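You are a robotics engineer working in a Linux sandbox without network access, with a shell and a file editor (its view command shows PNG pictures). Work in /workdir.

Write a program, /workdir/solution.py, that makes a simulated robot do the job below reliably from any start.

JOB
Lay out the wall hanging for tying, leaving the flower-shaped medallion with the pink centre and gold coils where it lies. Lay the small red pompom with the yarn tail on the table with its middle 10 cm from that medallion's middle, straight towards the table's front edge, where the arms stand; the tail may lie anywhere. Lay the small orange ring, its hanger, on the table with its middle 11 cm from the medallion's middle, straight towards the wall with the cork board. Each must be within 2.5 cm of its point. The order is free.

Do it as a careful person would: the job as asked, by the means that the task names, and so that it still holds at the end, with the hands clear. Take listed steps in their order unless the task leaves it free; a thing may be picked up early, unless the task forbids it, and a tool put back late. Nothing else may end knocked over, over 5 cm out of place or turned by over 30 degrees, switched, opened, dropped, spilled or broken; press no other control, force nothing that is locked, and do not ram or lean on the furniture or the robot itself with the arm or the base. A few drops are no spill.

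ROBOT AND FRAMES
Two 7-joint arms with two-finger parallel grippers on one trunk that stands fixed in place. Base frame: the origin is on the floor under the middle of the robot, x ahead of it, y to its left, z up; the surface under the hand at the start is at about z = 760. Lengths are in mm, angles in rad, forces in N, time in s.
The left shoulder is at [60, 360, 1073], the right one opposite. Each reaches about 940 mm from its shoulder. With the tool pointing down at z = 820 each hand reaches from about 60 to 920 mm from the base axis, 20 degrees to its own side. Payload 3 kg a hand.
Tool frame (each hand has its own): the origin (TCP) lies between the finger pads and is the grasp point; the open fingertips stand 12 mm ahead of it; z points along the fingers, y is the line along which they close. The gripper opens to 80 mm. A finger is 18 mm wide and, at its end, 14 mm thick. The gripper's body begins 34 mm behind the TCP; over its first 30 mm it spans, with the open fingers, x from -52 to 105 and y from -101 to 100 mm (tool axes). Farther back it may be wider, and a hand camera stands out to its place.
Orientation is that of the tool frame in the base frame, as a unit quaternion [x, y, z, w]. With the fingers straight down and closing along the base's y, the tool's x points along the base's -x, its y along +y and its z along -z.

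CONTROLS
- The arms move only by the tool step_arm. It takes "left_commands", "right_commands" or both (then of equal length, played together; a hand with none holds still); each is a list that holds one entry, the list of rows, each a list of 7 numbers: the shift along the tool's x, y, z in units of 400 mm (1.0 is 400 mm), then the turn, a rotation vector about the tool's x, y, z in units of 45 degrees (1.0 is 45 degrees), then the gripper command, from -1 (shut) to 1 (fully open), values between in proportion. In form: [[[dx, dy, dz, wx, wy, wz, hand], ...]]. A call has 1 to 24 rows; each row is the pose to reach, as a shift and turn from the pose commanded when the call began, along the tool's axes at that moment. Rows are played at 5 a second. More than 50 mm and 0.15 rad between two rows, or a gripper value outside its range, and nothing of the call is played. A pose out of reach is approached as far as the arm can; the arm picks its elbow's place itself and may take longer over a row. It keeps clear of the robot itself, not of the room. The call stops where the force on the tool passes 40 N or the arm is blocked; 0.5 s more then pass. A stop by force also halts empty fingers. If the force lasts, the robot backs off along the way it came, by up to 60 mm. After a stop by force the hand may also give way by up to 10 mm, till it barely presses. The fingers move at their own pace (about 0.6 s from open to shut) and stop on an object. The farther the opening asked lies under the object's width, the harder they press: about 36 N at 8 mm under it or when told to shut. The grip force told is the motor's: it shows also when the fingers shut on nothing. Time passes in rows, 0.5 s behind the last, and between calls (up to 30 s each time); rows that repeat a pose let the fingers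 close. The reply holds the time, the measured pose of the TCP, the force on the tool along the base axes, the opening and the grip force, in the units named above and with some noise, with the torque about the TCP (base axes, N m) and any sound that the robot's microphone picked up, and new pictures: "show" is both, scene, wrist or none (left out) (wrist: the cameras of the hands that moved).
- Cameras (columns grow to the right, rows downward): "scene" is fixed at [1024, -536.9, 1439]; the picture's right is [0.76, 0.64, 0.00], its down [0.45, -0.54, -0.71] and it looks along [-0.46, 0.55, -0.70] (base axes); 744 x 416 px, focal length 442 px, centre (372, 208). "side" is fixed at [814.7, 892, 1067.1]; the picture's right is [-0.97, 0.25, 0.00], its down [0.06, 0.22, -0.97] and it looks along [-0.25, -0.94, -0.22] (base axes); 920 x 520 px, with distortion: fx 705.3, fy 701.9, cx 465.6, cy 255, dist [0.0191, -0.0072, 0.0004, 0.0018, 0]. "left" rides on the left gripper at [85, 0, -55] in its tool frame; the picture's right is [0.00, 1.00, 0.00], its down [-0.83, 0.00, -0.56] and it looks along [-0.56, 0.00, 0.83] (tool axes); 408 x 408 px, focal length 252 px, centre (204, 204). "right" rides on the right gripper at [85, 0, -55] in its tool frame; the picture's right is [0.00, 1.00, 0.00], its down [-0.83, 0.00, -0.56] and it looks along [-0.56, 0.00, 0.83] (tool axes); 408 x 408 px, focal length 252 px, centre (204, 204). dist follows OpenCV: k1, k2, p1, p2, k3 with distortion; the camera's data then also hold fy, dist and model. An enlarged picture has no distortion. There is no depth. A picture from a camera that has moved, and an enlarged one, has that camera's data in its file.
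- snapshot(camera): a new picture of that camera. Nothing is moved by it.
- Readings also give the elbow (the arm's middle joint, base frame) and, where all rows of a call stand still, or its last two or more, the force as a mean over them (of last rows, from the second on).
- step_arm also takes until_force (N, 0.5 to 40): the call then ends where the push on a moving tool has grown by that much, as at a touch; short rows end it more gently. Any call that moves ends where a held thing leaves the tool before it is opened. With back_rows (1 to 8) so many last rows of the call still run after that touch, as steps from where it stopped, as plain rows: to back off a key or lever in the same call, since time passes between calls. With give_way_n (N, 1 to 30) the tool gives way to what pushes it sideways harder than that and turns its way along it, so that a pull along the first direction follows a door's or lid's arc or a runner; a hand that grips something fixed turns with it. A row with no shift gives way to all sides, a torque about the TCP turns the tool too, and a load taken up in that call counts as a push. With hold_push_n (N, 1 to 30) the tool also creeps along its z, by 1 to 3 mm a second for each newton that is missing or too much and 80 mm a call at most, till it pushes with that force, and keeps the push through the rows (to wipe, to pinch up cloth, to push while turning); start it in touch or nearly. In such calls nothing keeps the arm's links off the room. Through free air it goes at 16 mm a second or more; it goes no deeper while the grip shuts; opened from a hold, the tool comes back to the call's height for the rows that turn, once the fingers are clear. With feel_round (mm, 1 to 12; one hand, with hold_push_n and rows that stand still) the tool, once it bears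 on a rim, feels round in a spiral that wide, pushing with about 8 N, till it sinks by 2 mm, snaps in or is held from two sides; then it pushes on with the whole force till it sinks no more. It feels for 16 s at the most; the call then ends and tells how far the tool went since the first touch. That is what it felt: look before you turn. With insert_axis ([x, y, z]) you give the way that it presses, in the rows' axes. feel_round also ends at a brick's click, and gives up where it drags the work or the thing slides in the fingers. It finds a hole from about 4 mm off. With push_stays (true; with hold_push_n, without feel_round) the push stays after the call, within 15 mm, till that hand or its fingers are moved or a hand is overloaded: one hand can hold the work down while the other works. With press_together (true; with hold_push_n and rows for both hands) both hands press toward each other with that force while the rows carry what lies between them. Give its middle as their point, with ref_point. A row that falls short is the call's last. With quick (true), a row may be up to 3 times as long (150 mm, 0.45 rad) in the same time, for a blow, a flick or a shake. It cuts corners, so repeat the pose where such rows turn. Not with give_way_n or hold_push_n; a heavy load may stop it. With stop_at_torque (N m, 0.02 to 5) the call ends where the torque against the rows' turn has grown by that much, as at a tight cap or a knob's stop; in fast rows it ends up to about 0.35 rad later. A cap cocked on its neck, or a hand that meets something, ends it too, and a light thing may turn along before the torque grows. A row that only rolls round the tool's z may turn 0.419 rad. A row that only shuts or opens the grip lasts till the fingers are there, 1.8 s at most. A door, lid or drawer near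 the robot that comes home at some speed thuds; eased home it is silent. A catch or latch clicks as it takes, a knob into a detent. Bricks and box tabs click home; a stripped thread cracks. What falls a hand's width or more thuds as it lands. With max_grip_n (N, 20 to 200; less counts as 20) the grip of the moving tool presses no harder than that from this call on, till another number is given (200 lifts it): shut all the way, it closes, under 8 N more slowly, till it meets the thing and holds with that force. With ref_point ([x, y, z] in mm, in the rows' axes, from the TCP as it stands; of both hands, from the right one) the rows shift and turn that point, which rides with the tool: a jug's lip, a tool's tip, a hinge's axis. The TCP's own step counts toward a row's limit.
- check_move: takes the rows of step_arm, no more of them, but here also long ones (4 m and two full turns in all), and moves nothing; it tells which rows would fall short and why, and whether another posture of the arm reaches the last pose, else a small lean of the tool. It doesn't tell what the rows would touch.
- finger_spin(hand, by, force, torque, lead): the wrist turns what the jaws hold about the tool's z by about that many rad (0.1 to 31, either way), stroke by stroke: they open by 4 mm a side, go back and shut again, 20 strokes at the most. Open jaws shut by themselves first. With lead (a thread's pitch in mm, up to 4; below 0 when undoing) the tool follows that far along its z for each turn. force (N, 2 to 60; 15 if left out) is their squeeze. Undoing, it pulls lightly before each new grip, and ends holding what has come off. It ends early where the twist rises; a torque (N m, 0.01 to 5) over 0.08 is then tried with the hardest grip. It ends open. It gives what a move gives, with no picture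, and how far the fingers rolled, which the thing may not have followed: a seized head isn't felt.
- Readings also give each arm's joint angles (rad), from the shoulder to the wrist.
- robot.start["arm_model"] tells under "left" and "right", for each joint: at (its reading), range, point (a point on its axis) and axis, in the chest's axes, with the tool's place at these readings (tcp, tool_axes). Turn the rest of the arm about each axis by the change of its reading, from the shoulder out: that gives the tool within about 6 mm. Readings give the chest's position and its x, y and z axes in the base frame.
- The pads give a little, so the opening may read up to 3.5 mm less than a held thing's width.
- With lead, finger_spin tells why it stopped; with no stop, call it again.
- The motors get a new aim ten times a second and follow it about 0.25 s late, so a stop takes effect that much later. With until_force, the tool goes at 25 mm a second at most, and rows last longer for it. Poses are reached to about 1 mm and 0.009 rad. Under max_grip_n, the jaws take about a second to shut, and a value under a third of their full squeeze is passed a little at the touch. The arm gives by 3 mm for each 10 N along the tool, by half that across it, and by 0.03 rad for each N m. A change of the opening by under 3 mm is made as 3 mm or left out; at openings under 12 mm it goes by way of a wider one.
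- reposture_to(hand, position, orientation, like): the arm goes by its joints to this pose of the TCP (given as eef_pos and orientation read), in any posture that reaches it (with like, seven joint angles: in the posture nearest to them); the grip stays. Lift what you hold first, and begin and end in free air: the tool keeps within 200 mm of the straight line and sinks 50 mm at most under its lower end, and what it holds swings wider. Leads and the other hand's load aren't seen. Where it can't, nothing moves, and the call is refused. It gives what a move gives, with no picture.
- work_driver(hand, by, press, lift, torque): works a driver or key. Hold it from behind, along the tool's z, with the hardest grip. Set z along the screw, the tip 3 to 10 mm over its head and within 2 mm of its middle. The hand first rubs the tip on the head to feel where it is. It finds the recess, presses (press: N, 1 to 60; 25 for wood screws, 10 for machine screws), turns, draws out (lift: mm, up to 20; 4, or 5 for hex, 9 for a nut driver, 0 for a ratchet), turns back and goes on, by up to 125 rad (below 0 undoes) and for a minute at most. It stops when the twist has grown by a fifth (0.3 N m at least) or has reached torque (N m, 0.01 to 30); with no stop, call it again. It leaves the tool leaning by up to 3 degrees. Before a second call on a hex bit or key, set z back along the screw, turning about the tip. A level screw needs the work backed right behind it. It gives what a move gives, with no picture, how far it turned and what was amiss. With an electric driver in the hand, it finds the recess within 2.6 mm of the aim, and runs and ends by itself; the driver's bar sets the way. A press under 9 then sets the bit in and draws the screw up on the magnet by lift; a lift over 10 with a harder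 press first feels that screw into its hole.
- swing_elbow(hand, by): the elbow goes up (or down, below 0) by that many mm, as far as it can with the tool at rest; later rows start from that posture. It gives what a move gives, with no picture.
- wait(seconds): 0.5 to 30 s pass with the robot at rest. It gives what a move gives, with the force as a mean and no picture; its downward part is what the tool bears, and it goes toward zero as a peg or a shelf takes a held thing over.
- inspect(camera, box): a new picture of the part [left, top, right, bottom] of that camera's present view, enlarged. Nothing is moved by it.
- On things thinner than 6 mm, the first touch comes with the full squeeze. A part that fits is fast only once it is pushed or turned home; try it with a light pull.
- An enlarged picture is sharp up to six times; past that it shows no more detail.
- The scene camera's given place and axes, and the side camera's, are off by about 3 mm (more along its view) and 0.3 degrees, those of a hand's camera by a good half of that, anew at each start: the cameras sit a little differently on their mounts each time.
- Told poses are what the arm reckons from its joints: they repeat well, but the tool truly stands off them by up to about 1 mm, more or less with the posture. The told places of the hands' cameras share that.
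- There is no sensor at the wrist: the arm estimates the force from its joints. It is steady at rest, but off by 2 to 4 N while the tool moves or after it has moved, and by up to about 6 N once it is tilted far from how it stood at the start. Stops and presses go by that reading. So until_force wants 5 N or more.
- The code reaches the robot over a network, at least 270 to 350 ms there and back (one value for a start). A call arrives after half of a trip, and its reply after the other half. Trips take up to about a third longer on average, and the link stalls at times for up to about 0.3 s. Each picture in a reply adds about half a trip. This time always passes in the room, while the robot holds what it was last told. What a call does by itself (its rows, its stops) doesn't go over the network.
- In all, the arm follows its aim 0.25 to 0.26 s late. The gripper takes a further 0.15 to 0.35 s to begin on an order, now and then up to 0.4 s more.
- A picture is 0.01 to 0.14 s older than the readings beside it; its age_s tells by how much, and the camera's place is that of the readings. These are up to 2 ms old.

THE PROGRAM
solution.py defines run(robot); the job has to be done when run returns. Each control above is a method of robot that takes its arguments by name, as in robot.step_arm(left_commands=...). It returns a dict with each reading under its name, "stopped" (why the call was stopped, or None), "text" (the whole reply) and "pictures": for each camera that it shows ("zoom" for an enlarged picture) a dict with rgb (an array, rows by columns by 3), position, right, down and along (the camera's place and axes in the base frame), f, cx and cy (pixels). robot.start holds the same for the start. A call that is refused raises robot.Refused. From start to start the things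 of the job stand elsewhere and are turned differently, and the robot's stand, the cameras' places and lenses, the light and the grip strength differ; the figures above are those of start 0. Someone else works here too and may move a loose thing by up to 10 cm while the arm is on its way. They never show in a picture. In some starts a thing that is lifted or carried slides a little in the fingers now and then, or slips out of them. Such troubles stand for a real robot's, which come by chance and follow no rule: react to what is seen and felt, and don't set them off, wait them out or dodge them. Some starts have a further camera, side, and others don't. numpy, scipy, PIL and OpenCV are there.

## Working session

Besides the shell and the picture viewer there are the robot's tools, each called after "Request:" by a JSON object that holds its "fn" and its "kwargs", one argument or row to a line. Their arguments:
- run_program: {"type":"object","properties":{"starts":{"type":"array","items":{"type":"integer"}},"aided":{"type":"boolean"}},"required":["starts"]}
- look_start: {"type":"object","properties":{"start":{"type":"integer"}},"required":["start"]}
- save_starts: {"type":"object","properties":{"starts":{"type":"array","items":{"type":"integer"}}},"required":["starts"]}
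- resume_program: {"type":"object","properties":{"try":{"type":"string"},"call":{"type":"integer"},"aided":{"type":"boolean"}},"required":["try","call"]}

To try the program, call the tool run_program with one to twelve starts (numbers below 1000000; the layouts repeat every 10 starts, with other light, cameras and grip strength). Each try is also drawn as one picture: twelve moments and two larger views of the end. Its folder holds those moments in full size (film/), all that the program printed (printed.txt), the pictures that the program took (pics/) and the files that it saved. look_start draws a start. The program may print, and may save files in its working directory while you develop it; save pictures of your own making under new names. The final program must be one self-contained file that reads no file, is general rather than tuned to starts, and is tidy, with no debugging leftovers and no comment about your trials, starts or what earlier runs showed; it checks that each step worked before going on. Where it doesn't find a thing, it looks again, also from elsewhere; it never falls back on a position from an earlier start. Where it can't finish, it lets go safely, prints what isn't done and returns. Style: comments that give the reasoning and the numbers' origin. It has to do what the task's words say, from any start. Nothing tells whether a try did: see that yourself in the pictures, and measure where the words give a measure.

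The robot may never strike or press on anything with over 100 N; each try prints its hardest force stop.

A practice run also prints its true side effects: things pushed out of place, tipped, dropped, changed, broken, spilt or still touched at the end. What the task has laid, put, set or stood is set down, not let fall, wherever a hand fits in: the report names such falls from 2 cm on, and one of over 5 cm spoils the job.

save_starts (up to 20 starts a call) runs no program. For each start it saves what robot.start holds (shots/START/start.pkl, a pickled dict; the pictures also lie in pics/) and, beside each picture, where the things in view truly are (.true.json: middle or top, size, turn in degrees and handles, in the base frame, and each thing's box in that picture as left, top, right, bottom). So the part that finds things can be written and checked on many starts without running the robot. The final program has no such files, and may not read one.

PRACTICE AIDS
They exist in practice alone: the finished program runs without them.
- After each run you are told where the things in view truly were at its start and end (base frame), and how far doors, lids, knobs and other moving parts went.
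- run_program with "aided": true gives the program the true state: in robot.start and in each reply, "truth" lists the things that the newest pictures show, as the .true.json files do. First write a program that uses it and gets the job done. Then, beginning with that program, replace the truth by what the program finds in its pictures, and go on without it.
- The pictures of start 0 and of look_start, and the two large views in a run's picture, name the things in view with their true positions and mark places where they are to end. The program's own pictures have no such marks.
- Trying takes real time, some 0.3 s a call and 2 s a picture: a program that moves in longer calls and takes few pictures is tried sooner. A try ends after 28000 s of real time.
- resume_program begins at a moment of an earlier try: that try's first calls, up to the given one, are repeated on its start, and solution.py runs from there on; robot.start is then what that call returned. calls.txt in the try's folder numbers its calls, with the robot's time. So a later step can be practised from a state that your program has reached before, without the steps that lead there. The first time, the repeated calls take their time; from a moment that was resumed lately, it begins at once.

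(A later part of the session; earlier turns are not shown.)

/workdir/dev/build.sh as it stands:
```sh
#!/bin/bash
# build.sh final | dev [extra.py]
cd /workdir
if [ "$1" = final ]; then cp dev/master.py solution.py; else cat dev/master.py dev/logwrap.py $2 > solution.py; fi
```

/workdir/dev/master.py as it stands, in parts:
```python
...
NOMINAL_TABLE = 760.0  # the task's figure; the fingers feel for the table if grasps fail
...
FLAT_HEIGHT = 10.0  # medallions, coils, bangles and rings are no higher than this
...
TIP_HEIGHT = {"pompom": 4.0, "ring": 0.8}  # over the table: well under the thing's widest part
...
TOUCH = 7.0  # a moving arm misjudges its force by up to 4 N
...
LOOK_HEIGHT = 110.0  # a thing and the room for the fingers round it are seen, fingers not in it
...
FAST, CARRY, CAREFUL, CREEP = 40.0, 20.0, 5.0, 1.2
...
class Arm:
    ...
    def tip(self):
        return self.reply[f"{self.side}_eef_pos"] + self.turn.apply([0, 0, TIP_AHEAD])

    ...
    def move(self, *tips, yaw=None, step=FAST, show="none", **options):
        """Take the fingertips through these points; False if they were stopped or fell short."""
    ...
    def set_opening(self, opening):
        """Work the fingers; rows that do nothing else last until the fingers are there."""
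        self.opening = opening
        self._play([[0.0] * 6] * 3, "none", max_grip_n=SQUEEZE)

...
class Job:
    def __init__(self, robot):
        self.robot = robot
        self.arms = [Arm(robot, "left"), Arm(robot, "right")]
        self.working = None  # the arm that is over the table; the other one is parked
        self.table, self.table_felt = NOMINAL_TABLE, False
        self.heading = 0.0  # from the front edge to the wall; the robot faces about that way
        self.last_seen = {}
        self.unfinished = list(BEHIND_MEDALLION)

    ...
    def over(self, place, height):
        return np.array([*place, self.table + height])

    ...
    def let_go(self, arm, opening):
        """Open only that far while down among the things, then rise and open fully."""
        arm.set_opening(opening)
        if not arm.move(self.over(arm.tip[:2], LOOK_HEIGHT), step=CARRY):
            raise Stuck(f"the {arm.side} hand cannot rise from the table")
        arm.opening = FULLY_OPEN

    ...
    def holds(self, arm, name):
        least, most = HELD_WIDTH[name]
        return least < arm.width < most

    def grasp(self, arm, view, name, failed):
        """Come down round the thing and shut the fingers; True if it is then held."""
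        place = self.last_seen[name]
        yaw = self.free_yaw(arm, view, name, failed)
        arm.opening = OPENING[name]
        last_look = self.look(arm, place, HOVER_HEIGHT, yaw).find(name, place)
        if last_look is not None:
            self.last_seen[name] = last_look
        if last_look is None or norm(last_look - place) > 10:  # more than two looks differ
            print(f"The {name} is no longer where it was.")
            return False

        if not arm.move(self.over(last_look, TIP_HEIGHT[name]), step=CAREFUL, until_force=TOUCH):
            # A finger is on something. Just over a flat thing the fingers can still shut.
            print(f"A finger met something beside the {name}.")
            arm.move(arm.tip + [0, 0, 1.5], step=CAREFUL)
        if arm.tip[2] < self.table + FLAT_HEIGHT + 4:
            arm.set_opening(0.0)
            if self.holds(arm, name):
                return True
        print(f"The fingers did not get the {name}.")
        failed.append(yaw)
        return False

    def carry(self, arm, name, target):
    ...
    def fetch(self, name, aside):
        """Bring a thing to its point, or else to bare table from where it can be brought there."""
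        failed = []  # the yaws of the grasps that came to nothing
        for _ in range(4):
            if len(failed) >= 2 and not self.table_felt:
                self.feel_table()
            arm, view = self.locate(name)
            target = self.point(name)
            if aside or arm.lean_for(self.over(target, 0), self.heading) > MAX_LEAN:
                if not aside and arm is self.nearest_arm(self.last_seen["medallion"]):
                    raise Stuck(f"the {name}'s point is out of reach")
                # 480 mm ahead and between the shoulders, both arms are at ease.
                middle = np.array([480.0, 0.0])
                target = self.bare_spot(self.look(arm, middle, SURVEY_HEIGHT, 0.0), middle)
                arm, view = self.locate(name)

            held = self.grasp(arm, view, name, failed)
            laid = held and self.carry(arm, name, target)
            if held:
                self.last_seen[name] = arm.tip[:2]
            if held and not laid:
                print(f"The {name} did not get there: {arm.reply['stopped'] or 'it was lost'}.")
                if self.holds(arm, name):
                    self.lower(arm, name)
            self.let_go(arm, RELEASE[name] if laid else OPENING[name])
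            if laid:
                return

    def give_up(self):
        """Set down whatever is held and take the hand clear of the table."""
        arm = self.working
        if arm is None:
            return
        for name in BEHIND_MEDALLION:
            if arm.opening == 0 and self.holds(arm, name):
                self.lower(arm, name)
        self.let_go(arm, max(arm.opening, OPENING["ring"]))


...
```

```bash
cd /workdir && cat runs/013_start131/log.txt | cut -c1-250 | sed -n 14,40p; echo; cat runs/013_start132/log.txt | cut -c1-200 | sed -n 1,30p; echo;  cat runs/013_start136/log.txt | cut -c1-120 | sed -n 12,40p
```

```text
    >> The pompom lies 5 mm from its point.
 13 t  41.7 l 11 [663.3, 28.5, 891.2] yaw -29 lean 0.1 F[-0.2, 0.3, 0.4] w79.8  wrist  
 14 t  44.4 l  8 [660.6, 32.7, 824.8] yaw 2 lean 0.4 F[0.2, 1.3, -0.7] w65.8  wrist  
 15 t  48.5 l 15 [657.6, 32.3, 781.0] yaw 1 lean 0.2 F[0.0, 0.0, 0.8] w65.8 U   
 16 t  51.7 l  3 [657.7, 32.3, 781.2] yaw 1 lean 0.2 F[0.0, 0.0, 0.9] w0.0    
    >> The fingers did not get the ring.
 17 t  53.7 l  3 [657.7, 32.4, 781.2] yaw 1 lean 0.2 F[0.0, 0.0, 0.8] w66.1    
 18 t  56.5 l 10 [657.5, 31.9, 889.9] yaw 1 lean 0.3 F[-0.9, -1.2, -0.1] w66.1    
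 19 t  59.0 l  8 [657.8, 32.1, 889.8] yaw -28 lean 0.3 F[-0.4, -1.1, -0.7] w80.0  wrist  
 20 t  60.8 l  4 [659.4, 33.7, 824.6] yaw -41 lean 0.2 F[0.6, -2.3, -0.6] w66.1  wrist  
 21 t  64.8 l 15 [658.3, 36.0, 780.8] yaw -41 lean 0.1 F[-0.2, -1.5, -0.2] w66.1 U   
 22 t  68.0 l  3 [658.3, 36.0, 780.9] yaw -41 lean 0.1 F[-0.1, -1.5, -0.3] w0.0    
    >> The fingers did not get the ring.
 23 t  70.1 l  3 [658.3, 36.0, 780.9] yaw -41 lean 0.1 F[-0.1, -1.5, -0.3] w65.8    
 24 t  72.9 l 10 [658.8, 36.2, 890.3] yaw -41 lean 0.3 F[-0.9, -0.4, -1.4] w65.8    
 25 t  75.9 l 11 [645.3, 283.7, 949.1] yaw -0 lean 0.4 F[0.3, -1.5, -0.4] w79.8  wrist  
    >> The pompom lies 5 mm from its point.
 26 t  78.4 l  7 [602.5, 359.4, 825.2] yaw 0 lean 0.2 F[0.7, -0.3, -0.6] w79.8    
 27 t  81.5 l 11 [602.8, 359.6, 794.9] yaw 0 lean 0.1 F[-1.8, -1.4, 0.7] w79.8 U   
 28 t  86.3 l 20 [603.1, 359.9, 780.0] yaw 0 lean 0.2 F[-1.1, -1.0, 0.6] w79.8 U   
 29 t  89.4 l 20 [602.1, 359.3, 772.8] yaw 0 lean 0.4 F[-0.7, -0.1, -0.7] w79.5 U  stopped in row 12 (left hand): the force on the tool passed its limit at 40 N (the readings are from after the stop); the commanded pose is now the measured one stoppe
 30 t  90.8 l  3 [602.2, 359.4, 772.9] yaw 0 lean 0.4 F[-0.9, -0.1, -0.8] w79.8    
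 31 t  93.6 l 10 [602.3, 359.8, 882.2] yaw 0 lean 0.3 F[-1.1, -2.2, -1.8] w79.8    
 32 t  97.2 l 14 [658.4, 35.9, 882.1] yaw -28 lean 0.3 F[-0.5, -0.2, -1.6] w79.8  wrist  
 33 t 101.7 l 17 [663.1, 32.3, 817.2] yaw 43 lean 0.3 F[-0.9, -1.6, 0.8] w65.8  wrist  
 34 t 105.7 l 15 [663.6, 32.3, 773.4] yaw 44 lean 0.3 F[-0.1, -0.6, 1.3] w65.8 U   
 35 t 108.2 l  3 [663.6, 32.3, 773.6] yaw 44 lean 0.3 F[-0.1, -0.6, 1.3] w47.8    

    >> layout 2
  1 t   8.3 r 18 [390.1, -559.8, 1022.1] yaw -31 lean 0.2 F[0.0, 2.5, -1.1] w80.0    
  2 t  10.4 l  6 [605.8, 132.0, 932.1] yaw 1 lean 0.2 F[-1.2, -1.0, -1.8] w80.0  wrist  
  3 t  13.3 l  9 [611.4, -26.6, 872.7] yaw -35 lean 0.4 F[-1.4, -2.5, -1.2] w80.0  wrist  
  4 t  15.5 l  6 [609.9, -35.3, 806.7] yaw -54 lean 0.3 F[-1.7, -1.3, -1.3] w58.0  wrist  
  5 t  18.9 l 14 [612.4, -40.5, 772.6] yaw -54 lean 0.0 F[-1.7, -1.9, -0.9] w58.0 U  stopped in row 12 (left hand): the force on the tool changed by as much as was asked; the commanded pose now lies o
    >> A finger met something beside the pompom.
  6 t  20.2 l  2 [612.2, -40.4, 773.8] yaw -54 lean 0.1 F[-1.8, -0.6, -1.5] w58.0    
  7 t  24.1 l  3 [612.4, -40.8, 774.3] yaw -54 lean 0.0 F[-0.1, 0.2, 0.5] w5.2    
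  8 t  25.5 l  3 [612.7, -40.9, 785.7] yaw -54 lean 0.0 F[-1.5, -2.2, -1.4] w5.1    
  9 t  29.4 l 15 [587.2, 135.3, 786.2] yaw 0 lean 0.1 F[-1.2, -1.3, -0.2] w5.2    
 10 t  31.3 l  7 [587.4, 135.5, 774.3] yaw 0 lean 0.1 F[-0.3, 0.2, 0.8] w5.1 U  stopped in row 5 (left hand): the force on the tool changed by as much as was asked; the commanded pose now lies on the 
 11 t  33.3 l  3 [587.3, 135.6, 774.4] yaw 1 lean 0.1 F[-0.5, 0.4, -0.2] w51.8    
 12 t  36.0 l  9 [587.3, 136.2, 871.5] yaw 1 lean 0.1 F[-0.8, -1.3, -1.2] w51.9    
 13 t  37.6 l  4 [607.7, 135.3, 932.0] yaw 0 lean 0.4 F[-0.8, -2.2, -1.7] w79.9  wrist  
    >> The pompom lies 14 mm from its point.
 14 t  40.1 l  7 [582.4, 122.0, 871.4] yaw -25 lean 0.2 F[-0.9, -2.1, -0.7] w79.9  wrist  
 15 t  42.0 l  4 [585.8, 120.3, 807.2] yaw -24 lean 0.5 F[0.0, -0.5, -0.8] w59.9  wrist  
 16 t  45.3 l 14 [591.8, 117.0, 773.0] yaw -24 lean 0.3 F[-1.4, -1.1, 0.1] w56.9 U  stopped in row 12 (left hand): the force on the tool changed by as much as was asked; the commanded pose now lies on
    >> A finger met something beside the pompom.
 17 t  46.6 l  2 [591.5, 116.9, 774.2] yaw -24 lean 0.2 F[-2.2, -0.6, -1.0] w56.9    
 18 t  51.0 l  3 [591.5, 116.8, 774.5] yaw -24 lean 0.2 F[-2.2, -0.6, -1.2] w4.8    
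 19 t  52.4 l  3 [592.1, 116.9, 786.3] yaw -24 lean 0.2 F[-0.7, -2.4, -1.2] w4.8    
 20 t  54.7 l  7 [587.4, 134.8, 785.9] yaw 0 lean 0.2 F[-1.3, -1.7, -1.3] w4.8    
 21 t  56.6 l  7 [587.3, 135.1, 774.1] yaw 0 lean 0.2 F[-1.3, -1.4, -0.3] w4.8 U  stopped in row 6 (left hand): the force on the tool changed by as much as was asked; the commanded pose now lies on th
 22 t  58.9 l  3 [587.2, 135.2, 774.1] yaw 0 lean 0.3 F[-0.7, -1.2, 0.7] w51.6    
 23 t  61.5 l  9 [586.9, 134.5, 871.4] yaw 0 lean 0.4 F[-0.1, -0.4, 0.5] w51.7    
 24 t  63.1 l  4 [607.2, 135.2, 932.3] yaw 0 lean 0.4 F[-2.1, -2.2, -0.5] w79.7  wrist  
    >> The pompom lies 18 mm from its point.
 25 t  65.7 l  7 [577.5, 120.6, 871.7] yaw -25 lean 0.5 F[-0.6, -1.5, -0.9] w79.7  wrist  

 11 t  34.5 l  9 [580.0, 232.3, 881.9] yaw -0 lean 0.2 F[-0.8, -0.8, -1.6] w52.4    
 12 t  36.1 l  4 [600.7, 232.1, 941.8] yaw 0 lean 0.4 F[0.8, 0.2, -1.2] w79.9  wrist  
    >> The pompom lies 7 mm from its point.
 13 snapshot {'camera': 'scene'}
 14 snapshot {'camera': 'side'}
 15 t  40.5 l 11 [519.9, 449.9, 1032.6] yaw 0 lean 0.3 F[-0.2, -0.6, -0.4] w79.9  both  
 16 t  44.3 l 13 [519.0, 149.4, 1032.0] yaw -0 lean 0.3 F[-0.1, -0.3, -1.3] w79.9  both  
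 17 t  47.1 l  8 [340.1, 150.3, 1031.8] yaw -0 lean 0.4 F[0.6, -1.6, -0.1] w79.9  both  
 18 t  50.9 l 13 [339.7, 449.9, 1032.6] yaw -0 lean 0.3 F[-0.2, -0.8, 0.7] w79.9  both  
 19 t  53.7 l  8 [389.9, 560.9, 1032.8] yaw 31 lean 0.2 F[-0.5, -1.3, -1.0] w79.9    
 20 t  56.2 r  8 [520.1, -449.8, 1031.6] yaw -0 lean 0.1 F[0.8, -1.8, 0.1] w79.9  both  
 21 t  60.1 r 13 [518.6, -149.4, 1031.0] yaw 0 lean 0.2 F[2.0, -1.7, 0.1] w79.9  both  
 22 t  62.9 r  8 [340.6, -150.8, 1031.5] yaw 0 lean 0.1 F[0.3, -0.7, -0.8] w79.9  both  
 23 t  66.7 r 13 [338.5, -449.2, 1031.9] yaw -0 lean 0.4 F[0.0, -0.6, 0.9] w79.9  both  
    >> Not done: the ring (the ring is not to be seen within the arms' reach).
 24 t  68.6 r  3 [338.5, -449.1, 1031.9] yaw -0 lean 0.4 F[0.1, -0.6, 1.0] w79.9    
 25 t  72.1 r 13 [337.9, -449.0, 882.4] yaw -0 lean 0.3 F[1.1, -0.1, 0.5] w79.9    
```

```bash
cd /workdir && python - <<'EOF'
p='dev/master.py'
s=open(p).read()
def rep(a,b):
    global s
    assert s.count(a)==1,(s.count(a),a)
    s=s.replace(a,b)
rep('''        self.table, self.table_felt = NOMINAL_TABLE, False
''','''        self.table, self.table_felt = NOMINAL_TABLE, False
        self.doubts = 0  # grasps that ended too high or empty: two suggest a wrong table height
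''')
rep('''        if not arm.move(self.over(last_look, TIP_HEIGHT[name]), step=CAREFUL, until_force=TOUCH):
            # A finger is on something. Just over a flat thing the fingers can still shut.
            print(f"A finger met something beside the {name}.")
            arm.move(arm.tip + [0, 0, 1.5], step=CAREFUL)
        if arm.tip[2] < self.table + FLAT_HEIGHT + 4:
            arm.set_opening(0.0)
            if self.holds(arm, name):
                return True
        print(f"The fingers did not get the {name}.")
        failed.append(yaw)
        return False
''','''        aim = self.over(last_look, TIP_HEIGHT[name])
        if not arm.move(aim, step=CAREFUL, until_force=TOUCH):
            # A finger is on the table or on a neighbour: ease off, so that it drags nothing along.
            arm.move(arm.tip + [0, 0, 1.5], step=CAREFUL)
        if arm.tip[2] < self.table + FLAT_HEIGHT + 4:  # higher up it is on more than a flat thing
            arm.set_opening(0.0)
        held = arm.opening == 0 and self.holds(arm, name)
        if not held or arm.tip[2] > aim[2] + 3:  # 1.5 mm of easing off, and the pose's error
            self.doubts += 1
        if not held:
            print(f"The fingers did not get the {name}.")
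            failed.append(yaw)
        return held
''')
rep('''            if len(failed) >= 2 and not self.table_felt:''','''            if self.doubts >= 2 and not self.table_felt:''')
rep('''        if not arm.move(self.over(arm.tip[:2], LOOK_HEIGHT), step=CARRY):''','''        height = max(LOOK_HEIGHT, arm.tip[2] - self.table)
        if not arm.move(self.over(arm.tip[:2], height), step=CARRY):''')
# "holds" now covers the order to shut as well
rep('''        return least < arm.width < most
''','''        return arm.opening == 0 and least < arm.width < most
''')
rep('''        held = arm.opening == 0 and self.holds(arm, name)''','''        held = self.holds(arm, name)''')
rep('''            if arm.opening == 0 and self.holds(arm, name):''','''            if self.holds(arm, name):''')
open(p,'w').write(s)
EOF
dev/build.sh dev && python -c "import solution"
```

```text
(no output)
```

Request:
{"fn": "run_program", "kwargs": {
  "starts": [200,201,202,203,204,205,206,207,208,209,210,216]
}}

```text
start 200: the program ran to its end; ended at 72 s after 23 calls; force stops 0; side effects: none; picture: runs/014_start200/film.png
truly, at the start (base frame, mm): pompom middle [654.0, 16.0, 775.0]; craft table top [705.0, 50.0, 760.0], turned -90.0 degrees; craft ring middle [575.0, -229.0, 764.0], turned -20.0 degrees; half-made medallion middle [621.0, -345.0, 765.0], turned -90.0 degrees; glass bangle middle [750.0, -310.0, 762.0], turned -25.0 degrees; gold paper coil middle [585.0, -425.0, 764.0], turned -10.0 degrees; gold paper coil middle [605.0, -465.0, 764.0], turned -42.0 degrees; red yarn tail middle [696.0, 155.0, 765.0]; bangle medallion middle [729.0, 185.0, 765.0], turned -90.0 degrees; card disc middle [835.0, -325.0, 760.0], turned -90.0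 degrees; plain paper coil middle [575.0, 430.0, 764.0], turned 62.0 degrees; plain paper coil middle [630.0, 440.0, 764.0], turned -20.0 degrees; glue gun middle [750.0, -536.0, 815.0], turned -90.0 degrees; plain paper coil middle [605.0, 485.0, 764.0], turned -157.0 degrees; drip tile middle [750.0, -530.0, 763.0], turned -90.0 degrees; plain paper coil middle [695.0, 455.0, 764.0], turned 3.0 degrees
truly, at the end (base frame, mm): pompom middle [626.0, 184.0, 776.0]; craft table top [705.0, 50.0, 760.0], turned -90.0 degrees; craft ring middle [841.0, 186.0, 764.0], turned -27.0 degrees; red yarn tail middle [683.0, 187.0, 765.0]; bangle medallion middle [729.0, 185.0, 765.0], turned -90.0 degrees; plain paper coil middle [630.0, 440.0, 764.0], turned -20.0 degrees; plain paper coil middle [575.0, 430.0, 764.0], turned 62.0 degrees; yellow yarn tail middle [913.0, 233.0, 762.0]; plain paper coil middle [695.0, 455.0, 764.0], turned 3.0 degrees; pompom middle [934.0, 125.0, 774.0]; plain paper coil middle [605.0, 485.0, 764.0], turned -157.0 degrees; gold paper coil middle [605.0, -465.0, 764.0], turned -42.0 degrees; gold paper coil middle [585.0, -425.0, 764.0], turned -10.0 degrees; plain paper coil middle [680.0, 498.0, 764.0], turned -24.0 degrees; plain paper coil middle [730.0, 490.0, 764.0], turned -3.0 degrees; pompom middle [951.0, 49.0, 776.0]
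truly, parts that move: hot glue stick slides from 0 (shut) to 55 (open) mm: 0 at the start, 0 to 0 on the way, 0 at the end; glue gun trigger turns from 0 (shut) to 17 (open) degrees: -0 at the start, -0 to -0 on the way, -0 at the end
The pompom lies 6 mm from its point.
The pompom lies 6 mm from its point.
The ring lies 4 mm from its point.
Done: the pompom and the ring lie on their points.

start 201: the program ran to its end; ended at 69 s after 23 calls; force stops 0; side effects: none; picture: runs/014_start201/film.png
truly, at the start (base frame, mm): pompom middle [654.0, 116.0, 775.0]; craft table top [705.0, 150.0, 760.0], turned -90.0 degrees; craft ring middle [663.0, 33.0, 764.0], turned 126.0 degrees; half-made medallion middle [621.0, -245.0, 765.0], turned -90.0 degrees; glass bangle middle [750.0, -210.0, 762.0], turned -25.0 degrees; red yarn tail middle [696.0, 255.0, 765.0]; bangle medallion middle [729.0, 285.0, 765.0], turned -90.0 degrees; gold paper coil middle [585.0, -325.0, 764.0], turned -10.0 degrees; plain paper coil middle [575.0, 530.0, 764.0], turned 62.0 degrees; card disc middle [835.0, -225.0, 760.0], turned -90.0 degrees; gold paper coil middle [605.0, -365.0, 764.0], turned -42.0 degrees; glue gun switch middle [750.0, -416.0, 844.0], slid to 0.0 (shut 0.0, open 7.0); plain paper coil middle [630.0, 540.0, 764.0], turned -20.0 degrees; yarn trimming middle [810.0, 91.0, 761.0], turned -90.0 degrees; plain paper coil middle [605.0, 585.0, 764.0], turned -157.0 degrees; card disc middle [925.0, -245.0, 760.0], turned -90.0 degrees
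truly, at the end (base frame, mm): pompom middle [625.0, 280.0, 776.0]; craft table top [705.0, 150.0, 760.0], turned -90.0 degrees; craft ring middle [839.0, 285.0, 764.0], turned 125.0 degrees; red yarn tail middle [681.0, 285.0, 765.0]; bangle medallion middle [729.0, 285.0, 765.0], turned -90.0 degrees; yarn trimming middle [810.0, 91.0, 761.0], turned -90.0 degrees; plain paper coil middle [630.0, 540.0, 764.0], turned -20.0 degrees; plain paper coil middle [575.0, 530.0, 764.0], turned 62.0 degrees; yellow yarn tail middle [913.0, 333.0, 762.0]; plain paper coil middle [695.0, 555.0, 764.0], turned 3.0 degrees; pompom middle [934.0, 225.0, 774.0]; plain paper coil middle [605.0, 585.0, 764.0], turned -157.0 degrees; plain paper coil middle [680.0, 598.0, 764.0], turned -23.0 degrees; plain paper coil middle [730.0, 590.0, 764.0], turned -3.0 degrees; pompom middle [951.0, 149.0, 776.0]; glass bangle middle [992.0, 335.0, 762.0], turned -84.0 degrees
truly, parts that move: glue gun switch slides from 0 (shut) to 7 (open) mm: 0 at the start, 0 to 0 on the way, 0 at the end
The pompom lies 8 mm from its point.
The pompom lies 8 mm from its point.
The ring lies 2 mm from its point.
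Done: the pompom and the ring lie on their points.

start 202: the program ran to its end; ended at 67 s after 22 calls; force stops 0; side effects: none; picture: runs/014_start202/film.png
truly, at the start (base frame, mm): pompom middle [604.0, -34.0, 775.0]; craft table top [655.0, 0.0, 760.0], turned -90.0 degrees; craft ring middle [657.0, -127.0, 764.0], turned 62.0 degrees; plain paper coil middle [525.0, 380.0, 764.0], turned 62.0 degrees; plain paper coil middle [580.0, 390.0, 764.0], turned -20.0 degrees; plain paper coil middle [555.0, 435.0, 764.0], turned -157.0 degrees; red yarn tail middle [646.0, 105.0, 765.0]; half-made medallion middle [571.0, -395.0, 765.0], turned -90.0 degrees; plain paper coil middle [645.0, 405.0, 764.0], turned 3.0 degrees; bangle medallion middle [679.0, 135.0, 765.0], turned -90.0 degrees; plain paper coil middle [630.0, 448.0, 764.0], turned -23.0 degrees; plain paper coil middle [680.0, 440.0, 764.0], turned -3.0 degrees; glass bangle middle [700.0, -360.0, 762.0], turned -25.0 degrees; newspaper tube middle [616.0, 502.0, 763.0], turned 0.0 degrees; gold paper coil middle [535.0, -475.0, 764.0], turned -10.0 degrees; newspaper tube middle [621.0, 520.0, 763.0], turned 0.0 degrees
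truly, at the end (base frame, mm): pompom middle [576.0, 132.0, 776.0]; craft table top [655.0, 0.0, 760.0], turned -90.0 degrees; craft ring middle [790.0, 135.0, 764.0], turned 59.0 degrees; red yarn tail middle [631.0, 137.0, 765.0]; bangle medallion middle [679.0, 135.0, 765.0], turned -90.0 degrees; plain paper coil middle [525.0, 380.0, 764.0], turned 62.0 degrees; plain paper coil middle [580.0, 390.0, 764.0], turned -20.0 degrees; gold paper coil middle [535.0, -475.0, 764.0], turned -10.0 degrees; gold paper coil middle [555.0, -515.0, 764.0], turned -42.0 degrees; yellow yarn tail middle [863.0, 183.0, 762.0]; plain paper coil middle [645.0, 405.0, 764.0], turned 3.0 degrees; pompom middle [884.0, 75.0, 774.0]; plain paper coil middle [555.0, 435.0, 764.0], turned -157.0 degrees; plain paper coil middle [630.0, 448.0, 764.0], turned -23.0 degrees; glue gun switch middle [700.0, -566.0, 844.0], slid to 0.0 (shut 0.0, open 7.0); plain paper coil middle [680.0, 440.0, 764.0], turned -3.0 degrees
truly, parts that move: glue gun switch slides from 0 (shut) to 7 (open) mm: 0 at the start, 0 to 0 on the way, 0 at the end; hot glue stick slides from 0 (shut) to 55 (open) mm: 0 at the start, 0 to 0 on the way, 0 at the end
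The pompom lies 6 mm from its point.
The pompom lies 5 mm from its point.
The ring lies 1 mm from its point.
Done: the pompom and the ring lie on their points.

start 203: the program ran to its end; ended at 65 s after 23 calls; force stops 0; side effects: none; picture: runs/014_start203/film.png
truly, at the start (base frame, mm): pompom middle [604.0, 66.0, 775.0]; craft table top [655.0, 100.0, 760.0], turned -90.0 degrees; craft ring middle [485.0, 103.0, 764.0], turned 3.0 degrees; plain paper coil middle [525.0, 480.0, 764.0], turned 62.0 degrees; plain paper coil middle [580.0, 490.0, 764.0], turned -20.0 degrees; plain paper coil middle [555.0, 535.0, 764.0], turned -157.0 degrees; plain paper coil middle [645.0, 505.0, 764.0], turned 3.0 degrees; red yarn tail middle [646.0, 205.0, 765.0]; bangle medallion middle [680.0, 235.0, 765.0], turned -90.0 degrees; plain paper coil middle [630.0, 548.0, 764.0], turned -24.0 degrees; plain paper coil middle [680.0, 540.0, 764.0], turned -3.0 degrees; newspaper tube middle [616.0, 602.0, 763.0], turned 0.0 degrees; half-made medallion middle [571.0, -295.0, 765.0], turned -90.0 degrees; newspaper tube middle [621.0, 619.0, 763.0], turned 0.0 degrees; newspaper tube middle [628.0, 637.0, 763.0], turned 0.0 degrees; newspaper tube middle [619.0, 654.0, 763.0], turned 1.0 degrees
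truly, at the end (base frame, mm): pompom middle [577.0, 232.0, 776.0]; craft table top [655.0, 100.0, 760.0], turned -90.0 degrees; craft ring middle [790.0, 234.0, 764.0], turned 3.0 degrees; red yarn tail middle [633.0, 236.0, 765.0]; bangle medallion middle [680.0, 235.0, 765.0], turned -90.0 degrees; plain paper coil middle [580.0, 490.0, 764.0], turned -20.0 degrees; plain paper coil middle [525.0, 480.0, 764.0], turned 62.0 degrees; yellow yarn tail middle [864.0, 283.0, 762.0]; plain paper coil middle [645.0, 505.0, 764.0], turned 3.0 degrees; pompom middle [884.0, 175.0, 774.0]; gold paper coil middle [555.0, -415.0, 764.0], turned -42.0 degrees; hot glue stick middle [700.0, -547.0, 864.0], slid to 0.0 (shut 0.0, open 55.0); plain paper coil middle [555.0, 535.0, 764.0], turned -157.0 degrees; gold paper coil middle [535.0, -375.0, 764.0], turned -10.0 degrees; plain paper coil middle [630.0, 548.0, 764.0], turned -24.0 degrees; plain paper coil middle [680.0, 540.0, 764.0], turned -3.0 degrees
truly, parts that move: hot glue stick slides from 0 (shut) to 55 (open) mm: 0 at the start, 0 to 0 on the way, 0 at the end; glue gun switch slides from 0 (shut) to 7 (open) mm: 0 at the start, 0 to 0 on the way, 0 at the end
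The pompom lies 4 mm from its point.
The pompom lies 5 mm from its point.
The ring lies 2 mm from its point.
Done: the pompom and the ring lie on their points.

start 204: the program ran to its end; ended at 64 s after 23 calls; force stops 0; side effects: none; picture: runs/014_start204/film.png
truly, at the start (base frame, mm): pompom middle [604.0, 66.0, 775.0]; craft table top [655.0, 100.0, 760.0], turned -90.0 degrees; craft ring middle [608.0, -29.0, 764.0], turned -68.0 degrees; glass bangle middle [700.0, -260.0, 762.0], turned -25.0 degrees; plain paper coil middle [525.0, 480.0, 764.0], turned 62.0 degrees; plain paper coil middle [580.0, 490.0, 764.0], turned -20.0 degrees; plain paper coil middle [555.0, 535.0, 764.0], turned -157.0 degrees; plain paper coil middle [645.0, 505.0, 764.0], turned 3.0 degrees; half-made medallion middle [571.0, -295.0, 765.0], turned -90.0 degrees; card disc middle [785.0, -275.0, 760.0], turned -90.0 degrees; plain paper coil middle [630.0, 548.0, 764.0], turned -23.0 degrees; plain paper coil middle [680.0, 540.0, 764.0], turned -3.0 degrees; yarn trimming middle [687.0, 78.0, 761.0], turned -90.0 degrees; newspaper tube middle [616.0, 602.0, 763.0], turned 0.0 degrees; bangle medallion middle [679.0, 235.0, 765.0], turned -90.0 degrees; newspaper tube middle [621.0, 620.0, 763.0], turned 0.0 degrees
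truly, at the end (base frame, mm): pompom middle [576.0, 230.0, 776.0]; craft table top [655.0, 100.0, 760.0], turned -90.0 degrees; craft ring middle [789.0, 235.0, 764.0], turned -68.0 degrees; red yarn tail middle [633.0, 235.0, 765.0]; bangle medallion middle [679.0, 235.0, 765.0], turned -90.0 degrees; plain paper coil middle [580.0, 490.0, 764.0], turned -20.0 degrees; plain paper coil middle [525.0, 480.0, 764.0], turned 62.0 degrees; yellow yarn tail middle [863.0, 283.0, 762.0]; plain paper coil middle [645.0, 505.0, 764.0], turned 3.0 degrees; pompom middle [884.0, 175.0, 774.0]; gold paper coil middle [555.0, -415.0, 764.0], turned -42.0 degrees; plain paper coil middle [555.0, 535.0, 764.0], turned -157.0 degrees; hot glue stick middle [700.0, -546.0, 864.0], slid to 0.0 (shut 0.0, open 55.0); gold paper coil middle [535.0, -375.0, 764.0], turned -10.0 degrees; plain paper coil middle [630.0, 548.0, 764.0], turned -23.0 degrees; plain paper coil middle [680.0, 540.0, 764.0], turned -3.0 degrees
truly, parts that move: hot glue stick slides from 0 (shut) to 55 (open) mm: 0 at the start, 0 to 0 on the way, 0 at the end
The pompom lies 6 mm from its point.
The pompom lies 6 mm from its point.
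The ring lies 0 mm from its point.
Done: the pompom and the ring lie on their points.

start 205: the program ran to its end; ended at 68 s after 23 calls; force stops 0; side effects: none; picture: runs/014_start205/film.png
truly, at the start (base frame, mm): pompom middle [604.0, 66.0, 775.0]; craft table top [655.0, 100.0, 760.0], turned -90.0 degrees; craft ring middle [621.0, -61.0, 764.0], turned 54.0 degrees; half-made medallion middle [571.0, -295.0, 765.0], turned -90.0 degrees; glass bangle middle [700.0, -260.0, 762.0], turned -25.0 degrees; bangle medallion middle [680.0, 235.0, 765.0], turned -90.0 degrees; red yarn tail middle [646.0, 205.0, 765.0]; plain paper coil middle [580.0, 490.0, 764.0], turned -20.0 degrees; plain paper coil middle [525.0, 480.0, 764.0], turned 62.0 degrees; plain paper coil middle [645.0, 505.0, 764.0], turned 3.0 degrees; plain paper coil middle [555.0, 535.0, 764.0], turned -157.0 degrees; gold paper coil middle [535.0, -375.0, 764.0], turned -10.0 degrees; plain paper coil middle [630.0, 548.0, 764.0], turned -24.0 degrees; plain paper coil middle [680.0, 540.0, 764.0], turned -3.0 degrees; card disc middle [785.0, -275.0, 760.0], turned -90.0 degrees; gold paper coil middle [555.0, -415.0, 764.0], turned -42.0 degrees
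truly, at the end (base frame, mm): pompom middle [576.0, 234.0, 775.0]; craft table top [655.0, 100.0, 760.0], turned -90.0 degrees; craft ring middle [790.0, 235.0, 764.0], turned 54.0 degrees; red yarn tail middle [632.0, 236.0, 765.0]; bangle medallion middle [680.0, 235.0, 765.0], turned -90.0 degrees; plain paper coil middle [580.0, 490.0, 764.0], turned -20.0 degrees; plain paper coil middle [525.0, 480.0, 764.0], turned 62.0 degrees; yellow yarn tail middle [864.0, 283.0, 762.0]; plain paper coil middle [645.0, 505.0, 764.0], turned 3.0 degrees; pompom middle [884.0, 175.0, 774.0]; gold paper coil middle [555.0, -415.0, 764.0], turned -42.0 degrees; plain paper coil middle [555.0, 535.0, 764.0], turned -157.0 degrees; hot glue stick middle [700.0, -547.0, 864.0], slid to 0.0 (shut 0.0, open 55.0); gold paper coil middle [535.0, -375.0, 764.0], turned -10.0 degrees; plain paper coil middle [630.0, 548.0, 764.0], turned -24.0 degrees; plain paper coil middle [680.0, 540.0, 764.0], turned -3.0 degrees
truly, parts that move: hot glue stick slides from 0 (shut) to 55 (open) mm: 0 at the start, 0 to 0 on the way, 0 at the end
The pompom lies 5 mm from its point.
The pompom lies 5 mm from its point.
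The ring lies 2 mm from its point.
Done: the pompom and the ring lie on their points.

start 206: the program ran to its end; ended at 73 s after 23 calls; force stops 0; side effects: none; picture: runs/014_start206/film.png
truly, at the start (base frame, mm): pompom middle [604.0, 66.0, 775.0]; craft table top [655.0, 100.0, 760.0], turned -90.0 degrees; craft ring middle [479.0, -141.0, 764.0], turned -56.0 degrees; plain paper coil middle [525.0, 480.0, 764.0], turned 62.0 degrees; plain paper coil middle [580.0, 490.0, 764.0], turned -20.0 degrees; plain paper coil middle [555.0, 535.0, 764.0], turned -157.0 degrees; half-made medallion middle [571.0, -295.0, 765.0], turned -90.0 degrees; plain paper coil middle [645.0, 505.0, 764.0], turned 3.0 degrees; red yarn tail middle [646.0, 205.0, 765.0]; bangle medallion middle [680.0, 235.0, 765.0], turned -90.0 degrees; plain paper coil middle [630.0, 548.0, 764.0], turned -24.0 degrees; gold paper coil middle [535.0, -375.0, 764.0], turned -10.0 degrees; plain paper coil middle [680.0, 540.0, 764.0], turned -3.0 degrees; glass bangle middle [700.0, -260.0, 762.0], turned -25.0 degrees; newspaper tube middle [616.0, 602.0, 763.0], turned 0.0 degrees; gold paper coil middle [555.0, -415.0, 764.0], turned -42.0 degrees
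truly, at the end (base frame, mm): pompom middle [576.0, 234.0, 775.0]; craft table top [655.0, 100.0, 760.0], turned -90.0 degrees; craft ring middle [790.0, 236.0, 764.0], turned -52.0 degrees; red yarn tail middle [632.0, 238.0, 765.0]; bangle medallion middle [680.0, 235.0, 765.0], turned -90.0 degrees; plain paper coil middle [580.0, 490.0, 764.0], turned -20.0 degrees; plain paper coil middle [525.0, 480.0, 764.0], turned 62.0 degrees; yellow yarn tail middle [864.0, 283.0, 762.0]; plain paper coil middle [645.0, 505.0, 764.0], turned 3.0 degrees; pompom middle [884.0, 175.0, 774.0]; gold paper coil middle [555.0, -415.0, 764.0], turned -42.0 degrees; plain paper coil middle [555.0, 535.0, 764.0], turned -157.0 degrees; hot glue stick middle [700.0, -547.0, 864.0], slid to 0.0 (shut 0.0, open 55.0); gold paper coil middle [535.0, -375.0, 764.0], turned -10.0 degrees; plain paper coil middle [630.0, 548.0, 764.0], turned -24.0 degrees; plain paper coil middle [680.0, 540.0, 764.0], turned -3.0 degrees
truly, parts that move: hot glue stick slides from 0 (shut) to 55 (open) mm: 0 at the start, 0 to 0 on the way, 0 at the end; glue gun switch slides from 0 (shut) to 7 (open) mm: 0 at the start, 0 to 0 on the way, 0 at the end; glue gun trigger turns from 0 (shut) to 17 (open) degrees: -0 at the start, -0 to -0 on the way, -0 at the end
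The pompom lies 4 mm from its point.
The pompom lies 4 mm from its point.
The ring lies 1 mm from its point.
Done: the pompom and the ring lie on their points.

start 207: the program ran to its end; ended at 67 s after 22 calls; force stops 0; side effects: none; picture: runs/014_start207/film.png
truly, at the start (base frame, mm): pompom middle [604.0, 66.0, 775.0]; craft table top [655.0, 100.0, 760.0], turned -90.0 degrees; craft ring middle [642.0, -20.0, 764.0], turned -92.0 degrees; plain paper coil middle [525.0, 480.0, 764.0], turned 62.0 degrees; plain paper coil middle [580.0, 490.0, 764.0], turned -20.0 degrees; plain paper coil middle [555.0, 535.0, 764.0], turned -157.0 degrees; red yarn tail middle [646.0, 205.0, 765.0]; bangle medallion middle [680.0, 235.0, 765.0], turned -90.0 degrees; plain paper coil middle [645.0, 505.0, 764.0], turned 3.0 degrees; plain paper coil middle [630.0, 548.0, 764.0], turned -24.0 degrees; half-made medallion middle [571.0, -295.0, 765.0], turned -90.0 degrees; plain paper coil middle [680.0, 540.0, 764.0], turned -3.0 degrees; newspaper tube middle [616.0, 602.0, 763.0], turned 0.0 degrees; newspaper tube middle [621.0, 619.0, 763.0], turned 0.0 degrees; glass bangle middle [700.0, -260.0, 762.0], turned -25.0 degrees; gold paper coil middle [535.0, -375.0, 764.0], turned -10.0 degrees
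truly, at the end (base frame, mm): pompom middle [579.0, 231.0, 776.0]; craft table top [655.0, 100.0, 760.0], turned -90.0 degrees; craft ring middle [789.0, 235.0, 764.0], turned -95.0 degrees; red yarn tail middle [633.0, 236.0, 765.0]; bangle medallion middle [680.0, 235.0, 765.0], turned -90.0 degrees; plain paper coil middle [580.0, 490.0, 764.0], turned -20.0 degrees; plain paper coil middle [525.0, 480.0, 764.0], turned 62.0 degrees; yellow yarn tail middle [864.0, 283.0, 762.0]; plain paper coil middle [645.0, 505.0, 764.0], turned 3.0 degrees; pompom middle [884.0, 175.0, 774.0]; gold paper coil middle [555.0, -415.0, 764.0], turned -42.0 degrees; plain paper coil middle [555.0, 535.0, 764.0], turned -157.0 degrees; hot glue stick middle [700.0, -547.0, 864.0], slid to 0.0 (shut 0.0, open 55.0); gold paper coil middle [535.0, -375.0, 764.0], turned -10.0 degrees; plain paper coil middle [630.0, 548.0, 764.0], turned -24.0 degrees; plain paper coil middle [680.0, 540.0, 764.0], turned -3.0 degrees
truly, parts that move: hot glue stick slides from 0 (shut) to 55 (open) mm: 0 at the start, 0 to 0 on the way, 0 at the end
The pompom lies 4 mm from its point.
The pompom lies 3 mm from its point.
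The ring lies 1 mm from its point.
Done: the pompom and the ring lie on their points.

start 208: the program ran to its end; ended at 70 s after 23 calls; force stops 0; side effects: none; picture: runs/014_start208/film.png
truly, at the start (base frame, mm): pompom middle [654.0, 66.0, 775.0]; craft table top [705.0, 100.0, 760.0], turned -90.0 degrees; craft ring middle [627.0, 10.0, 764.0], turned -10.0 degrees; half-made medallion middle [621.0, -295.0, 765.0], turned -90.0 degrees; glass bangle middle [750.0, -260.0, 762.0], turned -25.0 degrees; plain paper coil middle [575.0, 480.0, 764.0], turned 62.0 degrees; plain paper coil middle [630.0, 490.0, 764.0], turned -20.0 degrees; plain paper coil middle [605.0, 535.0, 764.0], turned -157.0 degrees; gold paper coil middle [585.0, -375.0, 764.0], turned -10.0 degrees; card disc middle [835.0, -275.0, 760.0], turned -90.0 degrees; gold paper coil middle [605.0, -415.0, 764.0], turned -42.0 degrees; plain paper coil middle [695.0, 505.0, 764.0], turned 3.0 degrees; plain paper coil middle [680.0, 548.0, 764.0], turned -24.0 degrees; yarn trimming middle [810.0, 41.0, 761.0], turned -90.0 degrees; newspaper tube middle [666.0, 602.0, 763.0], turned 0.0 degrees; red yarn tail middle [696.0, 205.0, 765.0]
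truly, at the end (base frame, mm): pompom middle [626.0, 230.0, 776.0]; craft table top [705.0, 100.0, 760.0], turned -90.0 degrees; craft ring middle [840.0, 234.0, 764.0], turned -7.0 degrees; red yarn tail middle [681.0, 236.0, 765.0]; bangle medallion middle [730.0, 235.0, 765.0], turned -90.0 degrees; yarn trimming middle [810.0, 41.0, 761.0], turned -90.0 degrees; plain paper coil middle [630.0, 490.0, 764.0], turned -20.0 degrees; plain paper coil middle [575.0, 480.0, 764.0], turned 62.0 degrees; yellow yarn tail middle [914.0, 283.0, 762.0]; plain paper coil middle [695.0, 505.0, 764.0], turned 3.0 degrees; pompom middle [934.0, 175.0, 774.0]; plain paper coil middle [605.0, 535.0, 764.0], turned -157.0 degrees; plain paper coil middle [680.0, 548.0, 764.0], turned -24.0 degrees; plain paper coil middle [730.0, 540.0, 764.0], turned -3.0 degrees; pompom middle [951.0, 99.0, 776.0]; gold paper coil middle [605.0, -415.0, 764.0], turned -42.0 degrees
truly, parts that move: hot glue stick slides from 0 (shut) to 55 (open) mm: 0 at the start, 0 to 0 on the way, 0 at the end
The pompom lies 6 mm from its point.
The pompom lies 6 mm from its point.
The ring lies 2 mm from its point.
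Done: the pompom and the ring lie on their points.

start 209: the program ran to its end; ended at 70 s after 23 calls; force stops 0; side effects: none; picture: runs/014_start209/film.png
truly, at the start (base frame, mm): pompom middle [604.0, 66.0, 775.0]; craft table top [655.0, 100.0, 760.0], turned -90.0 degrees; craft ring middle [540.0, -87.0, 764.0], turned -37.0 degrees; plain paper coil middle [525.0, 480.0, 764.0], turned 62.0 degrees; plain paper coil middle [580.0, 490.0, 764.0], turned -20.0 degrees; plain paper coil middle [645.0, 505.0, 764.0], turned 3.0 degrees; plain paper coil middle [555.0, 535.0, 764.0], turned -157.0 degrees; bangle medallion middle [680.0, 235.0, 765.0], turned -90.0 degrees; red yarn tail middle [646.0, 205.0, 765.0]; plain paper coil middle [630.0, 548.0, 764.0], turned -24.0 degrees; plain paper coil middle [680.0, 540.0, 764.0], turned -3.0 degrees; half-made medallion middle [571.0, -295.0, 765.0], turned -90.0 degrees; newspaper tube middle [616.0, 602.0, 763.0], turned 0.0 degrees; newspaper tube middle [621.0, 619.0, 763.0], turned 0.0 degrees; newspaper tube middle [628.0, 637.0, 763.0], turned 0.0 degrees; glass bangle middle [700.0, -260.0, 762.0], turned -25.0 degrees
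truly, at the end (base frame, mm): pompom middle [576.0, 229.0, 776.0]; craft table top [655.0, 100.0, 760.0], turned -90.0 degrees; craft ring middle [790.0, 234.0, 764.0], turned -35.0 degrees; red yarn tail middle [632.0, 235.0, 765.0]; bangle medallion middle [680.0, 235.0, 765.0], turned -90.0 degrees; yarn trimming middle [778.0, 69.0, 761.0], turned -90.0 degrees; yarn trimming middle [760.0, 41.0, 761.0], turned -90.0 degrees; plain paper coil middle [580.0, 490.0, 764.0], turned -20.0 degrees; plain paper coil middle [525.0, 480.0, 764.0], turned 62.0 degrees; yellow yarn tail middle [864.0, 283.0, 762.0]; plain paper coil middle [645.0, 505.0, 764.0], turned 3.0 degrees; pompom middle [884.0, 175.0, 774.0]; gold paper coil middle [555.0, -415.0, 764.0], turned -42.0 degrees; hot glue stick middle [700.0, -547.0, 864.0], slid to 0.0 (shut 0.0, open 55.0); plain paper coil middle [555.0, 535.0, 764.0], turned -157.0 degrees; gold paper coil middle [535.0, -375.0, 764.0], turned -10.0 degrees
truly, parts that move: glue gun switch slides from 0 (shut) to 7 (open) mm: 0 at the start, 0 to 0 on the way, 0 at the end; hot glue stick slides from 0 (shut) to 55 (open) mm: 0 at the start, 0 to 0 on the way, 0 at the end
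The pompom lies 5 mm from its point.
The pompom lies 5 mm from its point.
The ring lies 2 mm from its point.
Done: the pompom and the ring lie on their points.

start 210: the program ran to its end; ended at 72 s after 23 calls; force stops 0; side effects: none; picture: runs/014_start210/film.png
truly, at the start (base frame, mm): pompom middle [654.0, 16.0, 775.0]; craft table top [705.0, 50.0, 760.0], turned -90.0 degrees; craft ring middle [575.0, -229.0, 764.0], turned -20.0 degrees; plain paper coil middle [575.0, 430.0, 764.0], turned 62.0 degrees; plain paper coil middle [630.0, 440.0, 764.0], turned -20.0 degrees; red yarn tail middle [696.0, 155.0, 765.0]; bangle medallion middle [729.0, 185.0, 765.0], turned -90.0 degrees; plain paper coil middle [605.0, 485.0, 764.0], turned -157.0 degrees; plain paper coil middle [695.0, 455.0, 764.0], turned 3.0 degrees; half-made medallion middle [621.0, -345.0, 765.0], turned -90.0 degrees; plain paper coil middle [680.0, 498.0, 764.0], turned -24.0 degrees; plain paper coil middle [730.0, 490.0, 764.0], turned -3.0 degrees; glass bangle middle [750.0, -310.0, 762.0], turned -25.0 degrees; gold paper coil middle [585.0, -425.0, 764.0], turned -10.0 degrees; newspaper tube middle [666.0, 552.0, 763.0], turned 0.0 degrees; newspaper tube middle [671.0, 569.0, 763.0], turned 0.0 degrees
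truly, at the end (base frame, mm): pompom middle [628.0, 183.0, 776.0]; craft table top [705.0, 50.0, 760.0], turned -90.0 degrees; craft ring middle [840.0, 187.0, 764.0], turned -12.0 degrees; red yarn tail middle [683.0, 187.0, 765.0]; bangle medallion middle [729.0, 185.0, 765.0], turned -90.0 degrees; plain paper coil middle [630.0, 440.0, 764.0], turned -20.0 degrees; plain paper coil middle [575.0, 430.0, 764.0], turned 62.0 degrees; yellow yarn tail middle [913.0, 233.0, 762.0]; plain paper coil middle [695.0, 455.0, 764.0], turned 3.0 degrees; pompom middle [934.0, 125.0, 774.0]; plain paper coil middle [605.0, 485.0, 764.0], turned -157.0 degrees; gold paper coil middle [605.0, -465.0, 764.0], turned -42.0 degrees; gold paper coil middle [585.0, -425.0, 764.0], turned -10.0 degrees; plain paper coil middle [680.0, 498.0, 764.0], turned -24.0 degrees; plain paper coil middle [730.0, 490.0, 764.0], turned -3.0 degrees; pompom middle [951.0, 49.0, 776.0]
truly, parts that move: hot glue stick slides from 0 (shut) to 55 (open) mm: 0 at the start, 0 to 0 on the way, 0 at the end; glue gun switch slides from 0 (shut) to 7 (open) mm: 0 at the start, 0 to 0 on the way, 0 at the end; glue gun trigger turns from 0 (shut) to 17 (open) degrees: -0 at the start, -0 to -0 on the way, -0 at the end
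The pompom lies 2 mm from its point.
The pompom lies 2 mm from its point.
The ring lies 2 mm from its point.
Done: the pompom and the ring lie on their points.

start 216: the program ran to its end; ended at 72 s after 23 calls; force stops 0; side effects: none; picture: runs/014_start216/film.png
truly, at the start (base frame, mm): pompom middle [604.0, 66.0, 775.0]; craft table top [655.0, 100.0, 760.0], turned -90.0 degrees; craft ring middle [479.0, -141.0, 764.0], turned -56.0 degrees; half-made medallion middle [571.0, -295.0, 765.0], turned -90.0 degrees; bangle medallion middle [680.0, 235.0, 765.0], turned -90.0 degrees; red yarn tail middle [646.0, 205.0, 765.0]; glass bangle middle [700.0, -260.0, 762.0], turned -25.0 degrees; plain paper coil middle [580.0, 490.0, 764.0], turned -20.0 degrees; plain paper coil middle [525.0, 480.0, 764.0], turned 62.0 degrees; gold paper coil middle [535.0, -375.0, 764.0], turned -10.0 degrees; plain paper coil middle [645.0, 505.0, 764.0], turned 3.0 degrees; card disc middle [785.0, -275.0, 760.0], turned -90.0 degrees; plain paper coil middle [555.0, 535.0, 764.0], turned -157.0 degrees; gold paper coil middle [555.0, -415.0, 764.0], turned -42.0 degrees; yarn trimming middle [687.0, 78.0, 761.0], turned -90.0 degrees; plain paper coil middle [630.0, 548.0, 764.0], turned -24.0 degrees
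truly, at the end (base frame, mm): pompom middle [578.0, 231.0, 775.0]; craft table top [655.0, 100.0, 760.0], turned -90.0 degrees; craft ring middle [790.0, 234.0, 764.0], turned -54.0 degrees; red yarn tail middle [633.0, 237.0, 765.0]; bangle medallion middle [680.0, 235.0, 765.0], turned -90.0 degrees; yarn trimming middle [778.0, 69.0, 761.0], turned -90.0 degrees; plain paper coil middle [580.0, 490.0, 764.0], turned -20.0 degrees; plain paper coil middle [525.0, 480.0, 764.0], turned 62.0 degrees; yellow yarn tail middle [864.0, 283.0, 762.0]; plain paper coil middle [645.0, 505.0, 764.0], turned 3.0 degrees; pompom middle [884.0, 175.0, 774.0]; gold paper coil middle [555.0, -415.0, 764.0], turned -42.0 degrees; plain paper coil middle [555.0, 535.0, 764.0], turned -157.0 degrees; hot glue stick middle [700.0, -547.0, 864.0], slid to 0.0 (shut 0.0, open 55.0); gold paper coil middle [535.0, -375.0, 764.0], turned -10.0 degrees; plain paper coil middle [630.0, 548.0, 764.0], turned -24.0 degrees
truly, parts that move: hot glue stick slides from 0 (shut) to 55 (open) mm: 0 at the start, 0 to 0 on the way, 0 at the end
The pompom lies 3 mm from its point.
The pompom lies 3 mm from its point.
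The ring lies 1 mm from its point.
Done: the pompom and the ring lie on their points.
```

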